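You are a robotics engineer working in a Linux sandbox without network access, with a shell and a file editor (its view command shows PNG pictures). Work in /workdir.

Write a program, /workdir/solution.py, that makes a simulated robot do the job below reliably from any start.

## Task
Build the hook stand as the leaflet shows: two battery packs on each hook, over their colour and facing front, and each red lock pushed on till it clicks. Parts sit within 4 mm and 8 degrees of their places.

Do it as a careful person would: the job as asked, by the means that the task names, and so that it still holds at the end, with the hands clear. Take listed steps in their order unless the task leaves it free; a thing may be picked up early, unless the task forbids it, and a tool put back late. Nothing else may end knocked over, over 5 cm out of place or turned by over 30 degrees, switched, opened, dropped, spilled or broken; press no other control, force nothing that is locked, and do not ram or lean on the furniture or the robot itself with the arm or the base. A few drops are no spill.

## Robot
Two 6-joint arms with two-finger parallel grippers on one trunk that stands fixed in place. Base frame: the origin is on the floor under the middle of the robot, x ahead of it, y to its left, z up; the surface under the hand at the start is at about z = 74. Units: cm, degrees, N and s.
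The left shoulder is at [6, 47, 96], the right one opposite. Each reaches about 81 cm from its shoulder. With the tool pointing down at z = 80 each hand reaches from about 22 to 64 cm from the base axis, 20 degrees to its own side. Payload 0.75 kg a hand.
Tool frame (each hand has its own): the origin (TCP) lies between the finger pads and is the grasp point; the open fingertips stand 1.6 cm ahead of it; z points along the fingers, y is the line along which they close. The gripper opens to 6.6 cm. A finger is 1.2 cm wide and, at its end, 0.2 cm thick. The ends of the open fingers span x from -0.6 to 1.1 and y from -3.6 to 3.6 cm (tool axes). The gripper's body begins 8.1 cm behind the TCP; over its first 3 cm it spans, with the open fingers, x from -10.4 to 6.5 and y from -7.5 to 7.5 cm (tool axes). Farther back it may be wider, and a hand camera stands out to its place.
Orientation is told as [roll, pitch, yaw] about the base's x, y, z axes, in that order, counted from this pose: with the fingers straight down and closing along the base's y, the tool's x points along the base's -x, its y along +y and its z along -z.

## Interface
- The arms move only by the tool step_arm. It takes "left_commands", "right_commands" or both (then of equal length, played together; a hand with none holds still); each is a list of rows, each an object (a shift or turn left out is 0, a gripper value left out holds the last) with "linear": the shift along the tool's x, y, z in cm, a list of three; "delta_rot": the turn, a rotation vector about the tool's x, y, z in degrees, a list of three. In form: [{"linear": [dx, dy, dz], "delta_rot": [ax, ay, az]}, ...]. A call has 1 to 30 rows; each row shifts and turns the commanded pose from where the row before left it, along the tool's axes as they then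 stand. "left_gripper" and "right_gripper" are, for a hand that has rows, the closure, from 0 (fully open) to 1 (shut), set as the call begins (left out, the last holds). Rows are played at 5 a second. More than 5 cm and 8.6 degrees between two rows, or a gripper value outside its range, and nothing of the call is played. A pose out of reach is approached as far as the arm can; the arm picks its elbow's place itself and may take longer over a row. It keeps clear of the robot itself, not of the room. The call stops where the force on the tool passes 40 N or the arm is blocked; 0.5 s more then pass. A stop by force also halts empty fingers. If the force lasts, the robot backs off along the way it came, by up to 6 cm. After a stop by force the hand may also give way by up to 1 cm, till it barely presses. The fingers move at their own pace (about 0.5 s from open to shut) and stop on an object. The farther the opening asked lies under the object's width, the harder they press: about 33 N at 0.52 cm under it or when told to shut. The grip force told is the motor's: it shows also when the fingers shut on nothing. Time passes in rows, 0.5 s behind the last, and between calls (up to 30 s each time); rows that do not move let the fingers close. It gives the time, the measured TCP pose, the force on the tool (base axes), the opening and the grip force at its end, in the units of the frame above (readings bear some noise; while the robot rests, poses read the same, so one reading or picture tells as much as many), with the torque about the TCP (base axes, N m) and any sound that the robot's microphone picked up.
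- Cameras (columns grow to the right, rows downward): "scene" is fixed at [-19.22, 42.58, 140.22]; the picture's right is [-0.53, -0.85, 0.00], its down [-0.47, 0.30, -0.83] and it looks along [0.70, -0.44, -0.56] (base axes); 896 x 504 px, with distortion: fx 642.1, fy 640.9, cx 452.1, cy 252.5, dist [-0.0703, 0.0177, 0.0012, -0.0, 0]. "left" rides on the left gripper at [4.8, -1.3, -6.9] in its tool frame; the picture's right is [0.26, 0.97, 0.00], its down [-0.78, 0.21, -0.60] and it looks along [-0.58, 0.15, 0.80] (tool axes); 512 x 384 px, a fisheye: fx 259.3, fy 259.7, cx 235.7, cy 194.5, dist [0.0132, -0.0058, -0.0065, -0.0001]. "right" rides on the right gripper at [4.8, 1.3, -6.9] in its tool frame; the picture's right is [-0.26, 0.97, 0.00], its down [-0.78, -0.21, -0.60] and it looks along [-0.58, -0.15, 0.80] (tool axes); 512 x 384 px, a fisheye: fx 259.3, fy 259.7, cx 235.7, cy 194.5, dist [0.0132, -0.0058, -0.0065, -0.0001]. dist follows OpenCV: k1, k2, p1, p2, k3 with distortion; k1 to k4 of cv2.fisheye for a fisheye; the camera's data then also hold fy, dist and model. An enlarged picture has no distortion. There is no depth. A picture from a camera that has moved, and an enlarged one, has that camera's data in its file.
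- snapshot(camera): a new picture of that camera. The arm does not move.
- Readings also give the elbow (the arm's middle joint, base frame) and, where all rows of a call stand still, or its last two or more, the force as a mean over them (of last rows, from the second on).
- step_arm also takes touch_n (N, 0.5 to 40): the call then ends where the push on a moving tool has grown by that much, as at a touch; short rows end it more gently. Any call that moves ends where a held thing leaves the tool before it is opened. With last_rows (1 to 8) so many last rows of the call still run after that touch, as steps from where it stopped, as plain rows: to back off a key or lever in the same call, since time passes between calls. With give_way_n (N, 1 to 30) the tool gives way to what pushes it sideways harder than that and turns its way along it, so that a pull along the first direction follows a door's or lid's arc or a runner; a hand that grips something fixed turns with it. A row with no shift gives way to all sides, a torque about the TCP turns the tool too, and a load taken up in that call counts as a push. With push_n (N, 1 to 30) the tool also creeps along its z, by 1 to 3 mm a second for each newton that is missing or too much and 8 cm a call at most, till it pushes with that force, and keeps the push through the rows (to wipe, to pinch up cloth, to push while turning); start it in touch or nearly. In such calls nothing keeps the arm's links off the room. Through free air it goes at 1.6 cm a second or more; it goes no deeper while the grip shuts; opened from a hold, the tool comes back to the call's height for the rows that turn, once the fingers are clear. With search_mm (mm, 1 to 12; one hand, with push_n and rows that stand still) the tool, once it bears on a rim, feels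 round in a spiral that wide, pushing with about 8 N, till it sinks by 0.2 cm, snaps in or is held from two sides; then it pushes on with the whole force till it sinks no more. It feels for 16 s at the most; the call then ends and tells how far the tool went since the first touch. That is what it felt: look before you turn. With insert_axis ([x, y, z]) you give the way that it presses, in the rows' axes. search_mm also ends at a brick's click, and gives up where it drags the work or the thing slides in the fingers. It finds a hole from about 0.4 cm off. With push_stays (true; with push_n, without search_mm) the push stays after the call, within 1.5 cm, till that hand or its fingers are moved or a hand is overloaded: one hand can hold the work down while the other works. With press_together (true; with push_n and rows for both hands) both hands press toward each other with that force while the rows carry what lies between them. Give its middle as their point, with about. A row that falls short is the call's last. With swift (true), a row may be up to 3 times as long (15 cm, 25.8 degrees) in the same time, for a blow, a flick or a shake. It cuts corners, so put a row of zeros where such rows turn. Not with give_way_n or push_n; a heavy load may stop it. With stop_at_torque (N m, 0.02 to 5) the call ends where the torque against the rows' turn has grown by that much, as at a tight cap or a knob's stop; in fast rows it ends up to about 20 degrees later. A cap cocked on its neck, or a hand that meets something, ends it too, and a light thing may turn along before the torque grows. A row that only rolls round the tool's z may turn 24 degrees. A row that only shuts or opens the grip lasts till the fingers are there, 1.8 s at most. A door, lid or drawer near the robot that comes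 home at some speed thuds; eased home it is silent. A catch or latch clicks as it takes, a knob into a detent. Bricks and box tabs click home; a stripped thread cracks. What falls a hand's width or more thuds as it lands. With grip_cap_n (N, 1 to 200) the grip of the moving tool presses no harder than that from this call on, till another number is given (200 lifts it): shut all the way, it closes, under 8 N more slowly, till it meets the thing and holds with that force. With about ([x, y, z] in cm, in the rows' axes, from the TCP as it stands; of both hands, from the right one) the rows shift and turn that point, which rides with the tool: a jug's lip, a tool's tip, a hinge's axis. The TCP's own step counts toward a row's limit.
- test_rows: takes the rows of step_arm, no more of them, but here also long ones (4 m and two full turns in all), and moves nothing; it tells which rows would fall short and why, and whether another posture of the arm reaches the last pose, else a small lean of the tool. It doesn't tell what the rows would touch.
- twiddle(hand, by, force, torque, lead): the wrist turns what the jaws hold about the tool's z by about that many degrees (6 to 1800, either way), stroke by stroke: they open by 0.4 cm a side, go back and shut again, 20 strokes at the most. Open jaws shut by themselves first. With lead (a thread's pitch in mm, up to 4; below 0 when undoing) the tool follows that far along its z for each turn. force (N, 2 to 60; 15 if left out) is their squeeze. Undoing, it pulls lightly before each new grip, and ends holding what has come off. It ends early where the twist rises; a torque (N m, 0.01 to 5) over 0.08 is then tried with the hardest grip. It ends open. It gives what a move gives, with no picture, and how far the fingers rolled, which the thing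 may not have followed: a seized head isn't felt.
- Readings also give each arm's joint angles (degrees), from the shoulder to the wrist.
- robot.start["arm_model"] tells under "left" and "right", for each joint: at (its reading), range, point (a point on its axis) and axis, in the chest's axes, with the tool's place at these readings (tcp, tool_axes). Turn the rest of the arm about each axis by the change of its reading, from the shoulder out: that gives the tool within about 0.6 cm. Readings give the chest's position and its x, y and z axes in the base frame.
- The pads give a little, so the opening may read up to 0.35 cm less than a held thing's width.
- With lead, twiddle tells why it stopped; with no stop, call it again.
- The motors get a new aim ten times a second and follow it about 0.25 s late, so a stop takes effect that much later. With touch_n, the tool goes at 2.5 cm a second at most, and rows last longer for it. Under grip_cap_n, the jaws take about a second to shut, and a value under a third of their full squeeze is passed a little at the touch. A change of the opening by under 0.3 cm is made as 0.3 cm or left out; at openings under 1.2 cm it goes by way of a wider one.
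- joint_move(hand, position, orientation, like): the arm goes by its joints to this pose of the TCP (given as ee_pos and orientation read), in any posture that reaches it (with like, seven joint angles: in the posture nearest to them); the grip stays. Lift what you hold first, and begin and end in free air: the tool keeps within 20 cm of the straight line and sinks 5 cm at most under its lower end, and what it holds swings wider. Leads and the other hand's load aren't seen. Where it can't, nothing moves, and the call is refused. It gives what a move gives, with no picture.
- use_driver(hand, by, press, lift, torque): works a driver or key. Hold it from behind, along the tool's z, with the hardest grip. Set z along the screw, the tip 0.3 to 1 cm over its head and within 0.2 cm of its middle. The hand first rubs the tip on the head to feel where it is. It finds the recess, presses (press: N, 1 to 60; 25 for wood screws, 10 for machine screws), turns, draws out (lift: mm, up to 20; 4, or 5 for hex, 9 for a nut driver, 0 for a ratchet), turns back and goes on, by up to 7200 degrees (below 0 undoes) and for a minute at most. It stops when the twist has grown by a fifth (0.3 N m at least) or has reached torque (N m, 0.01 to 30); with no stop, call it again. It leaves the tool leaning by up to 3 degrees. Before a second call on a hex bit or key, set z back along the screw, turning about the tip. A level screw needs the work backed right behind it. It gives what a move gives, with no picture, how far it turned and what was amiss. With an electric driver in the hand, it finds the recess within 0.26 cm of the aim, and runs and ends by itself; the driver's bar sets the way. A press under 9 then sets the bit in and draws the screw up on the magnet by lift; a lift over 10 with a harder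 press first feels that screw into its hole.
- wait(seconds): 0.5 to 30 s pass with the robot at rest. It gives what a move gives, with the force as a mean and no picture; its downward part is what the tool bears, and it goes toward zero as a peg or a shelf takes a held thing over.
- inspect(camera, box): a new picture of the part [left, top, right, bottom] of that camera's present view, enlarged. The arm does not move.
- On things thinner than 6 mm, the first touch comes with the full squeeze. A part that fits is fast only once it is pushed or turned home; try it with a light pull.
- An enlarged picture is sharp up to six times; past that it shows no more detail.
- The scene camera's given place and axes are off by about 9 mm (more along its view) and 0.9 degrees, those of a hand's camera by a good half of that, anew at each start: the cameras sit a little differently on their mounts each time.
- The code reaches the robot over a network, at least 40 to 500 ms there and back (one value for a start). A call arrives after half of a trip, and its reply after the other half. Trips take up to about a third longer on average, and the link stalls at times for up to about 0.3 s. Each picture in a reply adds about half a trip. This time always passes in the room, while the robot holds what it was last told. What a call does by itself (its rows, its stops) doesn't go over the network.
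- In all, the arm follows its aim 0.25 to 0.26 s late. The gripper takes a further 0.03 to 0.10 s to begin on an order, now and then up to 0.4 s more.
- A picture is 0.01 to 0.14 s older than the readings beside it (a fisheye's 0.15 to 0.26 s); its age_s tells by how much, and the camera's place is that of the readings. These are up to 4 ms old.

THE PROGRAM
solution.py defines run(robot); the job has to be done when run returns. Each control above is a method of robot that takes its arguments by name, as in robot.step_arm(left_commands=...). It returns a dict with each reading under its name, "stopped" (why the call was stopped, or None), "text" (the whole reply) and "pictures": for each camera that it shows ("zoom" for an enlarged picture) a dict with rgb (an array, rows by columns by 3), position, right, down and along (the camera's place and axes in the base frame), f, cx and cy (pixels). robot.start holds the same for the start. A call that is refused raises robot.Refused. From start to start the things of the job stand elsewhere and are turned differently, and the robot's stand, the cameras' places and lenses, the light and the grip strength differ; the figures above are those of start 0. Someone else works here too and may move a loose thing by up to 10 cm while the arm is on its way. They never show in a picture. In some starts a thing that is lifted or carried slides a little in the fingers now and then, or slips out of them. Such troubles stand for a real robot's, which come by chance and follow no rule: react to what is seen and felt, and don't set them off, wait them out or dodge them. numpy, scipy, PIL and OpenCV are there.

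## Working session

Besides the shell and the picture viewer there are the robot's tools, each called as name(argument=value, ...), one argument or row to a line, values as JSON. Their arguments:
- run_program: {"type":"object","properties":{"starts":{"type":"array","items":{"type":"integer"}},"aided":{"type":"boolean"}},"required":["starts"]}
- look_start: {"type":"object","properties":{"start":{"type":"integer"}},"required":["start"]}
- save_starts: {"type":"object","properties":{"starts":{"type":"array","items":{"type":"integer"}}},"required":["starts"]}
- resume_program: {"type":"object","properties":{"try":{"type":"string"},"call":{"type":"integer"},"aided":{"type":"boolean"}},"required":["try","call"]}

Start 0 reads:
clock: 0.0
left_ee_pos: [39.51, 21.64, 100.64]
left_orientation: [0.7, 1.0, -0.1]
left_contact_force: [0.1, 0.2, -0.5]
left_moment: [-0.01, 0.0, -0.03]
left_gripper_width: 6.6
left_gripper_force: 0.0
left_joint angles: [37.1, 13.2, 0.0, 83.0, 0.0, 85.1, 37.0]
left_elbow: [16.1, 39.4, 123.81]
right_ee_pos: [33.53, -10.87, 102.95]
right_orientation: [-1.1, 0.8, 0.4]
right_contact_force: [0.3, 0.5, -0.2]
right_moment: [0.02, -0.02, 0.01]
right_gripper_width: 6.6
right_gripper_force: 0.1
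right_joint angles: [52.7, 20.1, 0.0, 68.4, 0.0, 92.9, 52.3]
right_elbow: [15.7, -34.31, 122.09]
chest position: [-0.01, -0.01, 95.98]
chest axes: [[1.0, 0.0004, 0.0], [-0.0004, 1.0, 0.0], [0.0, 0.0, 1.0]]
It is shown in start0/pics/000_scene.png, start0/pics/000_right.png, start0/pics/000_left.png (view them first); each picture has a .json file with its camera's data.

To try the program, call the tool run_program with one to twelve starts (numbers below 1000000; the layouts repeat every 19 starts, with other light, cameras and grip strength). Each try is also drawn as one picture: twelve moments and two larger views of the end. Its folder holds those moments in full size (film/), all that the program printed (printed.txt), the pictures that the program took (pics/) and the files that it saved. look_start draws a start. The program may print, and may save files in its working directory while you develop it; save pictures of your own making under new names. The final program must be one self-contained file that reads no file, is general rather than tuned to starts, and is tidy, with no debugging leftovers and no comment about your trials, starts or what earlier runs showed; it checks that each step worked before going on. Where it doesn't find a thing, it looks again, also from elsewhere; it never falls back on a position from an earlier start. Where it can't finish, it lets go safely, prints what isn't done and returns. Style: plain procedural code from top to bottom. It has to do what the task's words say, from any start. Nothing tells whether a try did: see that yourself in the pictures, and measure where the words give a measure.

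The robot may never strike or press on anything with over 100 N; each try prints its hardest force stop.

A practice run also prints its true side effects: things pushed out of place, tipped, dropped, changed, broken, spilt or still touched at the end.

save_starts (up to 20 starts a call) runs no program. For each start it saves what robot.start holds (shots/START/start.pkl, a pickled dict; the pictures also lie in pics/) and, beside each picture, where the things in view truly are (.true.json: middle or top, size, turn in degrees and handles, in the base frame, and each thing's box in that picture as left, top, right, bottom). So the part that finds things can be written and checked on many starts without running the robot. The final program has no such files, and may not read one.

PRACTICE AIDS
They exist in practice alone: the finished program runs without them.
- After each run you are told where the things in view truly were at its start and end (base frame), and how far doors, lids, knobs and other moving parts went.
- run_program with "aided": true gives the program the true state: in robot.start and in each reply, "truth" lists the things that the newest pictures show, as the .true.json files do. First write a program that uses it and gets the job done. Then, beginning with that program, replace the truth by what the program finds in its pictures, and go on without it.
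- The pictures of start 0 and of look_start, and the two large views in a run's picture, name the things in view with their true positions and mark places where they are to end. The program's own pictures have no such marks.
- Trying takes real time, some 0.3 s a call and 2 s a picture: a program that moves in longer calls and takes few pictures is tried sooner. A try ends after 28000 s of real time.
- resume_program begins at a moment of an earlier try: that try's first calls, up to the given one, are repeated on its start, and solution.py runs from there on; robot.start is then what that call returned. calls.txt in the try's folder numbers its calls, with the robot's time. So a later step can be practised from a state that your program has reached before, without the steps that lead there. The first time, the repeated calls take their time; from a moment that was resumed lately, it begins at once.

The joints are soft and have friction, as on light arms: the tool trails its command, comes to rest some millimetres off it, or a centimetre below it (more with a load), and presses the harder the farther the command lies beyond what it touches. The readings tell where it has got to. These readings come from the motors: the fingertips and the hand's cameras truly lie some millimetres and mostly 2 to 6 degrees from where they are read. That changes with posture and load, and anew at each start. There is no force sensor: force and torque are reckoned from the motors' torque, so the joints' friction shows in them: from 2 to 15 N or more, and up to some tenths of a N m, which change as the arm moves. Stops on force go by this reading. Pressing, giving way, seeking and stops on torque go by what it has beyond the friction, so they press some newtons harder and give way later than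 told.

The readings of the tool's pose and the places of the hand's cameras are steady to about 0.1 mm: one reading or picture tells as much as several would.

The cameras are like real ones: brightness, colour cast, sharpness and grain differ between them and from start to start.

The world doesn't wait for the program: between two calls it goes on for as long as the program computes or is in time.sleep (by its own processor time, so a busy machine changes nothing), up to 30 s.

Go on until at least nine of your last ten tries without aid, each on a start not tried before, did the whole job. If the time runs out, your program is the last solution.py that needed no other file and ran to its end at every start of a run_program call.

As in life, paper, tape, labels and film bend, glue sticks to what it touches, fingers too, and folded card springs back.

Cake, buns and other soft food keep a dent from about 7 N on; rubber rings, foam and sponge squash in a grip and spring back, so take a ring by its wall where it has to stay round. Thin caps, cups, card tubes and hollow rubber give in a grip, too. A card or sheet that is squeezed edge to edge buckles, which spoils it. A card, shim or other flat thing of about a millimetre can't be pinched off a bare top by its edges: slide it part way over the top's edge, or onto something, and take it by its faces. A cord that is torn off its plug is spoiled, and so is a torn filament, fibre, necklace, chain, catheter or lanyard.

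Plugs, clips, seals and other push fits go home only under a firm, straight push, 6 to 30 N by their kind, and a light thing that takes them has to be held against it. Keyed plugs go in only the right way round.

```bash
cd /workdir; ls -laR . | head -50; cat start0/pics/*.json; nproc; free -g; python3 -c "import cv2, scipy, numpy; print(cv2.__version__, scipy.__version__, numpy.__version__)"; pip list 2>/dev/null
```

```text
.:
total 16
drwxr-xr-x  4 agent agent 4096 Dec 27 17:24 .
drwxr-xr-x 22 root  root  4096 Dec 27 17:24 ..
drwxr-xr-x  2 agent agent 4096 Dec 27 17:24 pics
drwxr-xr-x  3 agent agent 4096 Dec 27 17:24 start0

./pics:
total 8
drwxr-xr-x 2 agent agent 4096 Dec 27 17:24 .
drwxr-xr-x 4 agent agent 4096 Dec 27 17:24 ..

./start0:
total 12
drwxr-xr-x 3 agent agent 4096 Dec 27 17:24 .
drwxr-xr-x 4 agent agent 4096 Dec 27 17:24 ..
drwxr-xr-x 2 agent agent 4096 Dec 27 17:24 pics

./start0/pics:
total 1256
drwxr-xr-x 2 agent agent   4096 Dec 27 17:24 .
drwxr-xr-x 3 agent agent   4096 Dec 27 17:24 ..
-rw-r--r-- 1 agent agent    271 Jan  1  1970 000_left.json
-rw-r--r-- 1 agent agent 297721 Jan  1  1970 000_left.png
-rw-r--r-- 1 agent agent    275 Jan  1  1970 000_right.json
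-rw-r--r-- 1 agent agent 295594 Jan  1  1970 000_right.png
-rw-r--r-- 1 agent agent    274 Jan  1  1970 000_scene.json
-rw-r--r-- 1 agent agent 665934 Jan  1  1970 000_scene.png
{"position": [34.86, 20.29, 107.55], "right": [-0.2547, 0.967, 0.0149], "down": [0.7855, 0.1979, 0.5863], "along": [0.564, 0.161, -0.8099], "f": 259.3, "cx": 235.7, "cy": 194.5, "fy": 259.7, "dist": [0.0132, -0.0058, -0.0065, -0.0001], "model": "fisheye", "age_s": 0.193}{"position": [28.86, -9.47, 109.99], "right": [0.2493, 0.9681, -0.0229], "down": [0.7845, -0.1881, 0.5908], "along": [0.5677, -0.1653, -0.8065], "f": 259.3, "cx": 235.7, "cy": 194.5, "fy": 259.7, "dist": [0.0132, -0.0058, -0.0065, -0.0001], "model": "fisheye", "age_s": 0.17}{"position": [-19.22, 42.58, 140.22], "right": [-0.5307, -0.8476, 0.0], "down": [-0.4745, 0.2971, -0.8286], "along": [0.7023, -0.4397, -0.5598], "f": 642.1, "cx": 452.1, "cy": 252.5, "fy": 640.9, "dist": [-0.0703, 0.0177, 0.0012, -0.0, 0], "model": "radial", "age_s": 0.029}2
               total        used        free      shared  buff/cache   available
Mem:               3           0           3           0           0           3
Swap:              0           0           0
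4.12.0 1.16.1 2.3.5
```

View /workdir/start0/pics/000_scene.png

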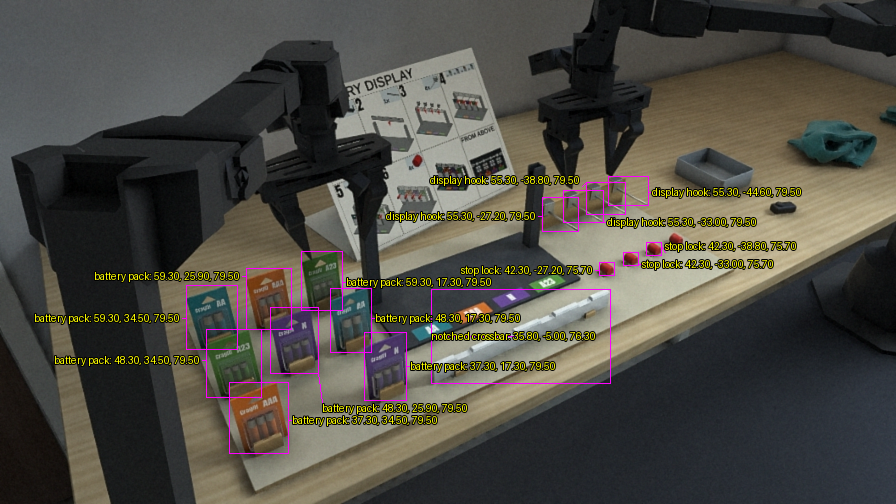

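View /workdir/start0/pics/000_left.png

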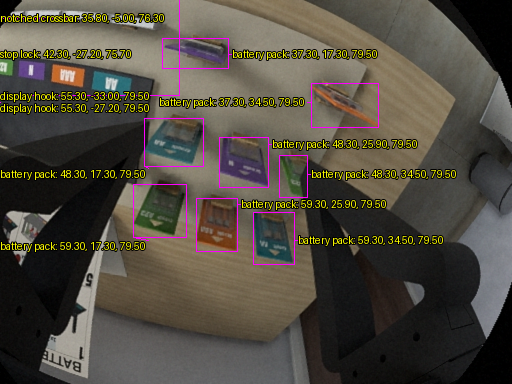

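View /workdir/start0/pics/000_right.png

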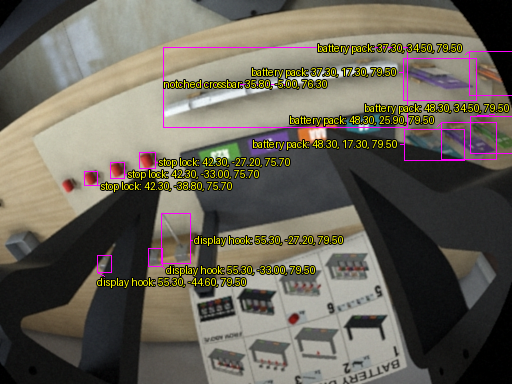

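save_starts(
  starts=[0,1,2,3,4,5,6,7,8,9,10,11,12,13,14,15,16,17,18],
)

```text
shots/0: start.pkl, pics/000_scene.true.json, pics/000_right.true.json, pics/000_left.true.json
shots/1: start.pkl, pics/000_scene.true.json, pics/000_right.true.json, pics/000_left.true.json
shots/2: start.pkl, pics/000_scene.true.json, pics/000_right.true.json, pics/000_left.true.json
shots/3: start.pkl, pics/000_scene.true.json, pics/000_right.true.json, pics/000_left.true.json
shots/4: start.pkl, pics/000_scene.true.json, pics/000_right.true.json, pics/000_left.true.json
shots/5: start.pkl, pics/000_scene.true.json, pics/000_right.true.json, pics/000_left.true.json
shots/6: start.pkl, pics/000_scene.true.json, pics/000_right.true.json, pics/000_left.true.json
shots/7: start.pkl, pics/000_scene.true.json, pics/000_right.true.json, pics/000_left.true.json
shots/8: start.pkl, pics/000_scene.true.json, pics/000_right.true.json, pics/000_left.true.json
shots/9: start.pkl, pics/000_scene.true.json, pics/000_right.true.json, pics/000_left.true.json
shots/10: start.pkl, pics/000_scene.true.json, pics/000_right.true.json, pics/000_left.true.json
shots/11: start.pkl, pics/000_scene.true.json, pics/000_right.true.json, pics/000_left.true.json
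shots/12: start.pkl, pics/000_scene.true.json, pics/000_right.true.json, pics/000_left.true.json
shots/13: start.pkl, pics/000_scene.true.json, pics/000_right.true.json, pics/000_left.true.json
shots/14: start.pkl, pics/000_scene.true.json, pics/000_right.true.json, pics/000_left.true.json
shots/15: start.pkl, pics/000_scene.true.json, pics/000_right.true.json, pics/000_left.true.json
shots/16: start.pkl, pics/000_scene.true.json, pics/000_right.true.json, pics/000_left.true.json
shots/17: start.pkl, pics/000_scene.true.json, pics/000_right.true.json, pics/000_left.true.json
shots/18: start.pkl, pics/000_scene.true.json, pics/000_right.true.json, pics/000_left.true.json
```

```bash
cd /workdir; ls -R shots | head -40; ls pics | head; cat shots/0/*.true.json shots/0/pics/*scene*.true.json 2>/dev/null | head -150
```

```text
shots:
0
1
10
11
12
13
14
15
16
17
18
2
3
4
5
6
7
8
9

shots/0:
pics
start.pkl

shots/0/pics:
000_left.json
000_left.png
000_left.true.json
000_right.json
000_right.png
000_right.true.json
000_scene.json
000_scene.png
000_scene.true.json

shots/1:
pics
start.pkl

{"time_s": 0.0, "things": [{"name": "notched crossbar", "centre": [35.8, -5.0, 76.3], "size": [32.2, 1.0, 3.1], "yaw": -90.0, "tilt": 0, "foot_top_z": [74.8, 77.9], "box": [431, 289, 610, 383]}, {"name": "display hook", "centre": [55.3, -27.2, 79.5], "size": [2.4, 2.8, 9.9], "yaw": -90.0, "tilt": 87, "foot_top_z": [77.8, 81.1], "box": [542, 197, 578, 231]}, {"name": "battery pack", "centre": [59.3, 34.5, 79.5], "size": [5.6, 1.7, 9.5], "yaw": -90.0, "tilt": 0, "foot_top_z": [74.8, 84.3], "box": [186, 285, 237, 349]}, {"name": "battery pack", "centre": [48.3, 17.3, 79.5], "size": [5.6, 1.7, 9.5], "yaw": -90.0, "tilt": 0, "foot_top_z": [74.8, 84.3], "box": [330, 288, 371, 352]}, {"name": "display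 hook", "centre": [55.3, -33.0, 79.5], "size": [2.4, 2.8, 9.9], "yaw": -90.0, "tilt": 87, "foot_top_z": [77.8, 81.1], "box": [563, 190, 603, 222]}, {"name": "battery pack", "centre": [59.3, 25.9, 79.5], "size": [5.6, 1.7, 9.5], "yaw": -90.0, "tilt": 0, "foot_top_z": [74.8, 84.3], "box": [246, 268, 291, 329]}, {"name": "battery pack", "centre": [37.3, 34.5, 79.5], "size": [5.6, 1.7, 9.5], "yaw": -90.0, "tilt": 0, "foot_top_z": [74.8, 84.3], "box": [229, 382, 288, 453]}, {"name": "display hook", "centre": [55.3, -38.8, 79.5], "size": [2.4, 2.8, 9.9], "yaw": -90.0, "tilt": 87, "foot_top_z": [77.8, 81.1], "box": [586, 182, 625, 214]}, {"name": "battery pack", "centre": [48.3, 25.9, 79.5], "size": [5.6, 1.7, 9.5], "yaw": -90.0, "tilt": 0, "foot_top_z": [74.8, 84.3], "box": [270, 307, 318, 373]}, {"name": "battery pack", "centre": [37.3, 17.3, 79.5], "size": [5.6, 1.7, 9.5], "yaw": -90.0, "tilt": 0, "foot_top_z": [74.8, 84.3], "box": [364, 332, 406, 400]}, {"name": "display hook", "centre": [55.3, -44.6, 79.5], "size": [2.4, 2.8, 9.9], "yaw": -90.0, "tilt": 87, "foot_top_z": [77.8, 81.1], "box": [608, 176, 648, 205]}, {"name": "battery pack", "centre": [59.3, 17.3, 79.5], "size": [5.6, 1.7, 9.5], "yaw": -90.0, "tilt": 0, "foot_top_z": [74.8, 84.3], "box": [301, 251, 342, 310]}, {"name": "battery pack", "centre": [48.3, 34.5, 79.5], "size": [5.6, 1.7, 9.5], "yaw": -90.0, "tilt": 0, "foot_top_z": [74.8, 84.3], "box": [206, 329, 261, 397]}, {"name": "stop lock", "centre": [42.3, -27.2, 75.7], "size": [1.8, 1.8, 2.0], "yaw": -90.0, "tilt": 90, "foot_top_z": [74.6, 76.8], "box": [599, 262, 614, 275]}, {"name": "stop lock", "centre": [42.3, -33.0, 75.7], "size": [1.8, 1.8, 2.0], "yaw": -90.0, "tilt": 90, "foot_top_z": [74.6, 76.8], "box": [623, 252, 638, 265]}, {"name": "stop lock",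 "centre": [42.3, -38.8, 75.7], "size": [1.8, 1.8, 2.0], "yaw": -90.0, "tilt": 90, "foot_top_z": [74.6, 76.8], "box": [646, 242, 661, 255]}]}
```

```bash
cd /workdir; python3 -c "
import pickle, numpy as np
np.set_printoptions(precision=3, suppress=True)
d=pickle.load(open('shots/0/start.pkl','rb'))
for k,v in d.items():
    if k=='pictures':
        for c,p in v.items():
            print(c,{a:(b.shape if a=='rgb' else b) for a,b in p.items()})
    else: print(k,repr(v))
"
python3 -c "
import json
for s in range(19):
    T={}
    for c in ['scene','left','right']:
        for t in json.load(open(f'shots/{s}/pics/000_{c}.true.json'))['things']:
            T[(t['name'],tuple(t['centre']))]=t
    print('---',s)
    for k in sorted(T):
        t=T[k]; print('  ',t['name'],t['centre'],t['size'],t['yaw'],t['tilt'],t['foot_top_z'], {a:b for a,b in t.items() if a not in ('name','centre','size','yaw','tilt','foot_top_z','box')})
" | head -130
python3 -c "
from PIL import Image
for j in range(0,19,6):
    W=Image.new('RGB',(896*2,504*3))
    for i in range(6):
        if j+i<19: W.paste(Image.open(f'shots/{j+i}/pics/000_scene.png'),((i%2)*896,(i//2)*504))
    W.save(f'/tmp/m{j}.png')
"
```

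```text
stopped None
text 'clock: 0.0\nleft_ee_pos: [39.51, 21.64, 100.64]\nleft_orientation: [0.7, 1.0, -0.1]\nleft_contact_force: [0.1, 0.2, -0.5]\nleft_moment: [-0.01, 0.0, -0.03]\nleft_gripper_width: 6.6\nleft_gripper_force: 0.0\nleft_joint angles: [37.1, 13.2, 0.0, 83.0, 0.0, 85.1, 37.0]\nleft_elbow: [16.1, 39.4, 123.81]\nright_ee_pos: [33.53, -10.87, 102.95]\nright_orientation: [-1.1, 0.8, 0.4]\nright_contact_force: [0.3, 0.5, -0.2]\nright_moment: [0.02, -0.02, 0.01]\nright_gripper_width: 6.6\nright_gripper_force: 0.1\nright_joint angles: [52.7, 20.1, 0.0, 68.4, 0.0, 92.9, 52.3]\nright_elbow: [15.7, -34.31, 122.09]\nchest position: [-0.01, -0.01, 95.98]\nchest axes: [[1.0, 0.0004, 0.0], [-0.0004, 1.0, 0.0], [0.0, 0.0, 1.0]]'
clock 0.0
left_ee_pos [39.51, 21.64, 100.64]
left_orientation [0.7, 1.0, -0.1]
left_contact_force [0.1, 0.2, -0.5]
left_moment [-0.01, 0.0, -0.03]
left_gripper_width 6.6
left_gripper_force 0.0
left_joint angles [37.1, 13.2, 0.0, 83.0, 0.0, 85.1, 37.0]
left_elbow [16.1, 39.4, 123.81]
right_ee_pos [33.53, -10.87, 102.95]
right_orientation [-1.1, 0.8, 0.4]
right_contact_force [0.3, 0.5, -0.2]
right_moment [0.02, -0.02, 0.01]
right_gripper_width 6.6
right_gripper_force 0.1
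right_joint angles [52.7, 20.1, 0.0, 68.4, 0.0, 92.9, 52.3]
right_elbow [15.7, -34.31, 122.09]
chest position [-0.01, -0.01, 95.98]
chest axes [[1.0, 0.0004, 0.0], [-0.0004, 1.0, 0.0], [0.0, 0.0, 1.0]]
scene {'position': array([-19.22,  42.58, 140.22]), 'right': array([-0.531, -0.848,  0.   ]), 'down': array([-0.474,  0.297, -0.829]), 'along': array([ 0.702, -0.44 , -0.56 ]), 'f': 642.1, 'cx': 452.1, 'cy': 252.5, 'fy': 640.9, 'dist': array([-0.07 ,  0.018,  0.001, -0.   ,  0.   ]), 'model': 'radial', 'age_s': 0.029, 'rgb': (504, 896, 3)}
right {'position': array([ 28.86,  -9.47, 109.99]), 'right': array([ 0.249,  0.968, -0.023]), 'down': array([ 0.784, -0.188,  0.591]), 'along': array([ 0.568, -0.165, -0.806]), 'f': 259.3, 'cx': 235.7, 'cy': 194.5, 'fy': 259.7, 'dist': array([ 0.013, -0.006, -0.006, -0.   ]), 'model': 'fisheye', 'age_s': 0.17, 'rgb': (384, 512, 3)}
left {'position': array([ 34.86,  20.29, 107.55]), 'right': array([-0.255,  0.967,  0.015]), 'down': array([0.785, 0.198, 0.586]), 'along': array([ 0.564,  0.161, -0.81 ]), 'f': 259.3, 'cx': 235.7, 'cy': 194.5, 'fy': 259.7, 'dist': array([ 0.013, -0.006, -0.006, -0.   ]), 'model': 'fisheye', 'age_s': 0.193, 'rgb': (384, 512, 3)}
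arm_model {'left': {'at': [37.14, 13.22, 0.0, 82.97, 0.03, 85.08, 36.98], 'range': [[-175.0, 175.0], [-104.0, 70.0], [0.0, 0.0], [2.0, 178.0], [-175.0, 175.0], [-105.0, 126.0], [-175.0, 175.0]], 'point': [[6.0, 47.0, -4.8], [6.0, 47.0, 0.0], [6.0, 47.0, 0.0], [16.09, 39.36, 27.84], [31.94, 27.35, 25.68], [39.87, 21.35, 24.6], [39.68, 21.49, 14.13]], 'axis': [[0.0, 0.0, -1.0], [0.6037, 0.7972, 0.0], [0.0, 0.0, 0.0], [0.6037, 0.7972, 0.0], [-0.7926, 0.6002, 0.1079], [0.6037, 0.7972, -0.0005], [0.018, -0.013, 0.9998]], 'slides': [False, False, False, False, False, False, False], 'tcp': [39.52, 21.61, 4.63], 'tool_axes': [[-0.9999, 0.0018, 0.0172], [0.002, 0.9999, 0.013], [-0.0172, 0.013, -0.9998]]}, 'right': {'at': [52.68, 20.09, 0.0, 68.37, 0.0, 92.89, 52.29], 'range': [[-175.0, 175.0], [-104.0, 70.0], [0.0, 0.0], [2.0, 178.0], [-175.0, 175.0], [-105.0, 126.0], [-175.0, 175.0]], 'point': [[6.0, -47.0, -4.81], [6.0, -47.0, 0.0], [6.0, -47.0, 0.0], [15.64, -34.36, 26.13], [27.76, -18.46, 26.67], [33.82, -10.51, 26.93], [33.67, -10.7, 16.46]], 'axis': [[0.0, 0.0, 1.0], [-0.7953, 0.6062, 0.0], [0.0, 0.0, 0.0], [-0.7953, 0.6062, 0.0], [0.606, 0.795, 0.0269], [-0.7953, 0.6062, 0.0001], [-0.0143, -0.0186, -0.9997]], 'slides': [False, False, False, False, False, False, False], 'tcp': [33.54, -10.88, 6.97], 'tool_axes': [[-0.9999, -0.0059, 0.0136], [-0.0061, 0.9998, -0.0186], [-0.0135, -0.0186, -0.9997]]}}
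--- 0
   battery pack [37.3, 17.3, 79.5] [5.6, 1.7, 9.5] -90.0 0 [74.8, 84.3] {}
   battery pack [37.3, 34.5, 79.5] [5.6, 1.7, 9.5] -90.0 0 [74.8, 84.3] {}
   battery pack [48.3, 17.3, 79.5] [5.6, 1.7, 9.5] -90.0 0 [74.8, 84.3] {}
   battery pack [48.3, 25.9, 79.5] [5.6, 1.7, 9.5] -90.0 0 [74.8, 84.3] {}
   battery pack [48.3, 34.5, 79.5] [5.6, 1.7, 9.5] -90.0 0 [74.8, 84.3] {}
   battery pack [59.3, 17.3, 79.5] [5.6, 1.7, 9.5] -90.0 0 [74.8, 84.3] {}
   battery pack [59.3, 25.9, 79.5] [5.6, 1.7, 9.5] -90.0 0 [74.8, 84.3] {}
   battery pack [59.3, 34.5, 79.5] [5.6, 1.7, 9.5] -90.0 0 [74.8, 84.3] {}
   display hook [55.3, -44.6, 79.5] [2.4, 2.8, 9.9] -90.0 87 [77.8, 81.1] {}
   display hook [55.3, -38.8, 79.5] [2.4, 2.8, 9.9] -90.0 87 [77.8, 81.1] {}
   display hook [55.3, -33.0, 79.5] [2.4, 2.8, 9.9] -90.0 87 [77.8, 81.1] {}
   display hook [55.3, -27.2, 79.5] [2.4, 2.8, 9.9] -90.0 87 [77.8, 81.1] {}
   notched crossbar [35.8, -5.0, 76.3] [32.2, 1.0, 3.1] -90.0 0 [74.8, 77.9] {}
   stop lock [42.3, -38.8, 75.7] [1.8, 1.8, 2.0] -90.0 90 [74.6, 76.8] {}
   stop lock [42.3, -33.0, 75.7] [1.8, 1.8, 2.0] -90.0 90 [74.6, 76.8] {}
   stop lock [42.3, -27.2, 75.7] [1.8, 1.8, 2.0] -90.0 90 [74.6, 76.8] {}
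--- 1
   battery pack [37.3, 32.3, 79.5] [5.6, 1.7, 9.5] -90.0 0 [74.8, 84.3] {}
   battery pack [37.3, 49.5, 79.5] [5.6, 1.7, 9.5] -90.0 0 [74.8, 84.3] {}
   battery pack [48.3, 32.3, 79.5] [5.6, 1.7, 9.5] -90.0 0 [74.8, 84.3] {}
   battery pack [48.3, 40.9, 79.5] [5.6, 1.7, 9.5] -90.0 0 [74.8, 84.3] {}
   battery pack [48.3, 49.5, 79.5] [5.6, 1.7, 9.5] -90.0 0 [74.8, 84.3] {}
   battery pack [59.3, 32.3, 79.5] [5.6, 1.7, 9.5] -90.0 0 [74.8, 84.3] {}
   battery pack [59.3, 40.9, 79.5] [5.6, 1.7, 9.5] -90.0 0 [74.8, 84.3] {}
   battery pack [59.3, 49.5, 79.5] [5.6, 1.7, 9.5] -90.0 0 [74.8, 84.3] {}
   display hook [55.2, -23.8, 79.4] [2.4, 2.8, 9.9] -90.0 87 [77.8, 81.1] {}
   display hook [55.2, -12.2, 79.4] [2.4, 2.8, 9.9] -90.0 87 [77.8, 81.1] {}
   display hook [55.3, -29.6, 79.5] [2.4, 2.8, 9.9] -90.0 87 [77.8, 81.1] {}
   display hook [55.3, -18.0, 79.5] [2.4, 2.8, 9.9] -90.0 87 [77.8, 81.1] {}
   notched crossbar [35.8, 4.4, 76.3] [32.2, 1.0, 3.1] -90.0 0 [74.8, 77.9] {}
   stop lock [42.3, -23.8, 75.7] [1.8, 1.8, 2.0] -90.0 90 [74.6, 76.8] {}
   stop lock [42.3, -18.0, 75.7] [1.8, 1.8, 2.0] -90.0 90 [74.6, 76.8] {}
   stop lock [42.3, -12.2, 75.7] [1.8, 1.8, 2.0] -90.0 90 [74.6, 76.8] {}
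--- 2
   battery pack [42.3, 22.3, 79.5] [5.6, 1.7, 9.5] -90.0 0 [74.8, 84.3] {}
   battery pack [42.3, 39.5, 79.5] [5.6, 1.7, 9.5] -90.0 0 [74.8, 84.3] {}
   battery pack [53.3, 22.3, 79.5] [5.6, 1.7, 9.5] -90.0 0 [74.8, 84.3] {}
   battery pack [53.3, 30.9, 79.5] [5.6, 1.7, 9.5] -90.0 0 [74.8, 84.3] {}
   battery pack [53.3, 39.5, 79.5] [5.6, 1.7, 9.5] -90.0 0 [74.8, 84.3] {}
   battery pack [64.3, 22.3, 79.5] [5.6, 1.7, 9.5] -90.0 0 [74.8, 84.3] {}
   battery pack [64.3, 30.9, 79.5] [5.6, 1.7, 9.5] -90.0 0 [74.8, 84.3] {}
   battery pack [64.3, 39.5, 79.5] [5.6, 1.7, 9.5] -90.0 0 [74.8, 84.3] {}
   display hook [60.3, -39.6, 79.5] [2.4, 2.8, 9.9] -90.0 87 [77.8, 81.1] {}
   display hook [60.3, -33.8, 79.5] [2.4, 2.8, 9.9] -90.0 87 [77.8, 81.1] {}
   display hook [60.3, -28.0, 79.5] [2.4, 2.8, 9.9] -90.0 87 [77.8, 81.1] {}
   display hook [60.3, -22.2, 79.5] [2.4, 2.8, 9.9] -90.0 87 [77.8, 81.1] {}
   notched crossbar [40.8, 0.0, 76.3] [32.2, 1.0, 3.1] -90.0 0 [74.8, 77.9] {}
   stop lock [47.3, -33.8, 75.7] [1.8, 1.8, 2.0] -90.0 90 [74.6, 76.8] {}
   stop lock [47.3, -28.0, 75.7] [1.8, 1.8, 2.0] -90.0 90 [74.6, 76.8] {}
   stop lock [47.3, -22.2, 75.7] [1.8, 1.8, 2.0] -90.0 90 [74.6, 76.8] {}
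--- 3
   battery pack [42.3, 17.3, 79.5] [5.6, 1.7, 9.5] -90.0 0 [74.8, 84.3] {}
   battery pack [42.3, 34.5, 79.5] [5.6, 1.7, 9.5] -90.0 0 [74.8, 84.3] {}
   battery pack [53.3, 17.3, 79.5] [5.6, 1.7, 9.5] -90.0 0 [74.8, 84.3] {}
   battery pack [53.3, 25.9, 79.5] [5.6, 1.7, 9.5] -90.0 0 [74.8, 84.3] {}
   battery pack [53.3, 34.5, 79.5] [5.6, 1.7, 9.5] -90.0 0 [74.8, 84.3] {}
   battery pack [64.3, 17.3, 79.5] [5.6, 1.7, 9.5] -90.0 0 [74.8, 84.3] {}
   battery pack [64.3, 25.9, 79.5] [5.6, 1.7, 9.5] -90.0 0 [74.8, 84.3] {}
   battery pack [64.3, 34.5, 79.5] [5.6, 1.7, 9.5] -90.0 0 [74.8, 84.3] {}
   display hook [60.3, -44.6, 79.5] [2.4, 2.8, 9.9] -90.0 87 [77.8, 81.1] {}
   display hook [60.3, -38.8, 79.5] [2.4, 2.8, 9.9] -90.0 87 [77.8, 81.1] {}
   display hook [60.3, -33.0, 79.5] [2.4, 2.8, 9.9] -90.0 87 [77.8, 81.1] {}
   display hook [60.3, -27.2, 79.5] [2.4, 2.8, 9.9] -90.0 87 [77.8, 81.1] {}
   notched crossbar [38.7, -15.8, 76.3] [32.2, 1.0, 3.1] 93.0 0 [74.8, 77.9] {}
   stop lock [47.3, -38.8, 75.7] [1.8, 1.8, 2.0] -90.0 90 [74.6, 76.8] {}
   stop lock [47.3, -33.0, 75.7] [1.8, 1.8, 2.0] -90.0 90 [74.6, 76.8] {}
   stop lock [47.3, -27.2, 75.7] [1.8, 1.8, 2.0] -90.0 90 [74.6, 76.8] {}
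--- 4
   battery pack [37.3, 22.3, 79.5] [5.6, 1.7, 9.5] -90.0 0 [74.8, 84.3] {}
   battery pack [37.3, 39.5, 79.5] [5.6, 1.7, 9.5] -90.0 0 [74.8, 84.3] {}
   battery pack [48.3, 22.3, 79.5] [5.6, 1.7, 9.5] -90.0 0 [74.8, 84.3] {}
   battery pack [48.3, 30.9, 79.5] [5.6, 1.7, 9.5] -90.0 0 [74.8, 84.3] {}
   battery pack [48.3, 39.5, 79.5] [5.6, 1.7, 9.5] -90.0 0 [74.8, 84.3] {}
   battery pack [59.3, 22.3, 79.5] [5.6, 1.7, 9.5] -90.0 0 [74.8, 84.3] {}
   battery pack [59.3, 30.9, 79.5] [5.6, 1.7, 9.5] -90.0 0 [74.8, 84.3] {}
   battery pack [59.3, 39.5, 79.5] [5.6, 1.7, 9.5] -90.0 0 [74.8, 84.3] {}
   display hook [55.3, -39.6, 79.5] [2.4, 2.8, 9.9] -90.0 87 [77.8, 81.1] {}
   display hook [55.3, -33.8, 79.5] [2.4, 2.8, 9.9] -90.0 87 [77.8, 81.1] {}
   display hook [55.3, -28.0, 79.5] [2.4, 2.8, 9.9] -90.0 87 [77.8, 81.1] {}
   display hook [55.3, -22.2, 79.5] [2.4, 2.8, 9.9] -90.0 87 [77.8, 81.1] {}
   notched crossbar [31.7, -14.9, 76.3] [32.2, 1.0, 3.1] 97.0 0 [74.8, 77.9] {}
   stop lock [42.3, -33.8, 75.7] [1.8, 1.8, 2.0] -90.0 90 [74.6, 76.8] {}
   stop lock [42.3, -28.0, 75.7] [1.8, 1.8, 2.0] -90.0 90 [74.6, 76.8] {}
   stop lock [42.3, -22.2, 75.7] [1.8, 1.8, 2.0] -90.0 90 [74.6, 76.8] {}
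--- 5
   battery pack [42.3, 27.3, 79.5] [5.6, 1.7, 9.5] -90.0 0 [74.8, 84.3] {}
   battery pack [42.3, 44.5, 79.5] [5.6, 1.7, 9.5] -90.0 0 [74.8, 84.3] {}
   battery pack [53.3, 27.3, 79.5] [5.6, 1.7, 9.5] -90.0 0 [74.8, 84.3] {}
   battery pack [53.3, 35.9, 79.5] [5.6, 1.7, 9.5] -90.0 0 [74.8, 84.3] {}
   battery pack [53.3, 44.5, 79.5] [5.6, 1.7, 9.5] -90.0 0 [74.8, 84.3] {}
   battery pack [64.3, 27.3, 79.5] [5.6, 1.7, 9.5] -90.0 0 [74.8, 84.3] {}
   battery pack [64.3, 35.9, 79.5] [5.6, 1.7, 9.5] -90.0 0 [74.8, 84.3] {}
   battery pack [64.3, 44.5, 79.5] [5.6, 1.7, 9.5] -90.0 0 [74.8, 84.3] {}
   display hook [60.3, -34.6, 79.5] [2.4, 2.8, 9.9] -90.0 87 [77.8, 81.1] {}
   display hook [60.3, -28.8, 79.5] [2.4, 2.8, 9.9] -90.0 87 [77.8, 81.1] {}
   display hook [60.3, -23.0, 79.5] [2.4, 2.8, 9.9] -90.0 87 [77.8, 81.1] {}
   display hook [60.3, -17.2, 79.5] [2.4, 2.8, 9.9] -90.0 87 [77.8, 81.1] {}
   notched crossbar [40.8, 5.0, 76.3] [32.2, 1.0, 3.1] -90.0 0 [74.8, 77.9] {}
   stop lock [47.3, -28.8, 75.7] [1.8, 1.8, 2.0] -90.0 90 [74.6, 76.8] {}
   stop lock [47.3, -23.0, 75.7] [1.8, 1.8, 2.0] -90.0 90 [74.6, 76.8] {}
   stop lock [47.3, -17.2, 75.7] [1.8, 1.8, 2.0] -90.0 90 [74.6, 76.8] {}
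--- 6
   battery pack [37.3, 22.3, 79.5] [5.6, 1.7, 9.5] -90.0 0 [74.8, 84.3] {}
   battery pack [37.3, 39.5, 79.5] [5.6, 1.7, 9.5] -90.0 0 [74.8, 84.3] {}
   battery pack [48.3, 22.3, 79.5] [5.6, 1.7, 9.5] -90.0 0 [74.8, 84.3] {}
   battery pack [48.3, 30.9, 79.5] [5.6, 1.7, 9.5] -90.0 0 [74.8, 84.3] {}
   battery pack [48.3, 39.5, 79.5] [5.6, 1.7, 9.5] -90.0 0 [74.8, 84.3] {}
   battery pack [59.3, 22.3, 79.5] [5.6, 1.7, 9.5] -90.0 0 [74.8, 84.3] {}
   battery pack [59.3, 30.9, 79.5] [5.6, 1.7, 9.5] -90.0 0 [74.8, 84.3] {}
   battery pack [59.3, 39.5, 79.5] [5.6, 1.7, 9.5] -90.0 0 [74.8, 84.3] {}
   display hook [55.3, -39.6, 79.5] [2.4, 2.8, 9.9] -90.0 87 [77.8, 81.1] {}
   display hook [55.3, -33.8, 79.5] [2.4, 2.8, 9.9] -90.0 87 [77.8, 81.1] {}
   display hook [55.3, -28.0, 79.5] [2.4, 2.8, 9.9] -90.0 87 [77.8, 81.1] {}
   display hook [55.3, -22.2, 79.5] [2.4, 2.8, 9.9] -90.0 87 [77.8, 81.1] {}
   notched crossbar [31.7, -12.1, 76.3] [32.2, 1.0, 3.1] 81.0 0 [74.8, 77.9] {}
   stop lock [42.3, -33.8, 75.7] [1.8, 1.8, 2.0] -90.0 90 [74.6, 76.8] {}
   stop lock [42.3, -28.0, 75.7] [1.8, 1.8, 2.0] -90.0 90 [74.6, 76.8] {}
   stop lock [42.3, -22.2, 75.7] [1.8, 1.8, 2.0] -90.0 90 [74.6, 76.8] {}
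--- 7
   battery pack [37.3, 27.3, 79.5] [5.6, 1.7, 9.5] -90.0 0 [74.8, 84.3] {}
   battery pack [37.3, 44.5, 79.5] [5.6, 1.7, 9.5] -90.0 0 [74.8, 84.3] {}
   battery pack [48.3, 27.3, 79.5] [5.6, 1.7, 9.5] -90.0 0 [74.8, 84.3] {}
   battery pack [48.3, 35.9, 79.5] [5.6, 1.7, 9.5] -90.0 0 [74.8, 84.3] {}
   battery pack [48.3, 44.5, 79.5] [5.6, 1.7, 9.5] -90.0 0 [74.8, 84.3] {}
   battery pack [59.3, 27.3, 79.5] [5.6, 1.7, 9.5] -90.0 0 [74.8, 84.3] {}
   battery pack [59.3, 37.5, 79.5] [5.6, 1.7, 9.5] -90.0 0 [74.8, 84.3] {}
   battery pack [59.3, 44.5, 79.5] [5.6, 1.7, 9.5] -90.0 0 [74.8, 84.3] {}
   display hook [55.3, -34.6, 79.5] [2.4, 2.8, 9.9] -90.0 87 [77.8, 81.1] {}
   display hook [55.3, -28.8, 79.5] [2.4, 2.8, 9.9] -90.0 87 [77.8, 81.1] {}Exception ignored on flushing sys.stdout:
BrokenPipeError: [Errno 32] Broken pipe
```

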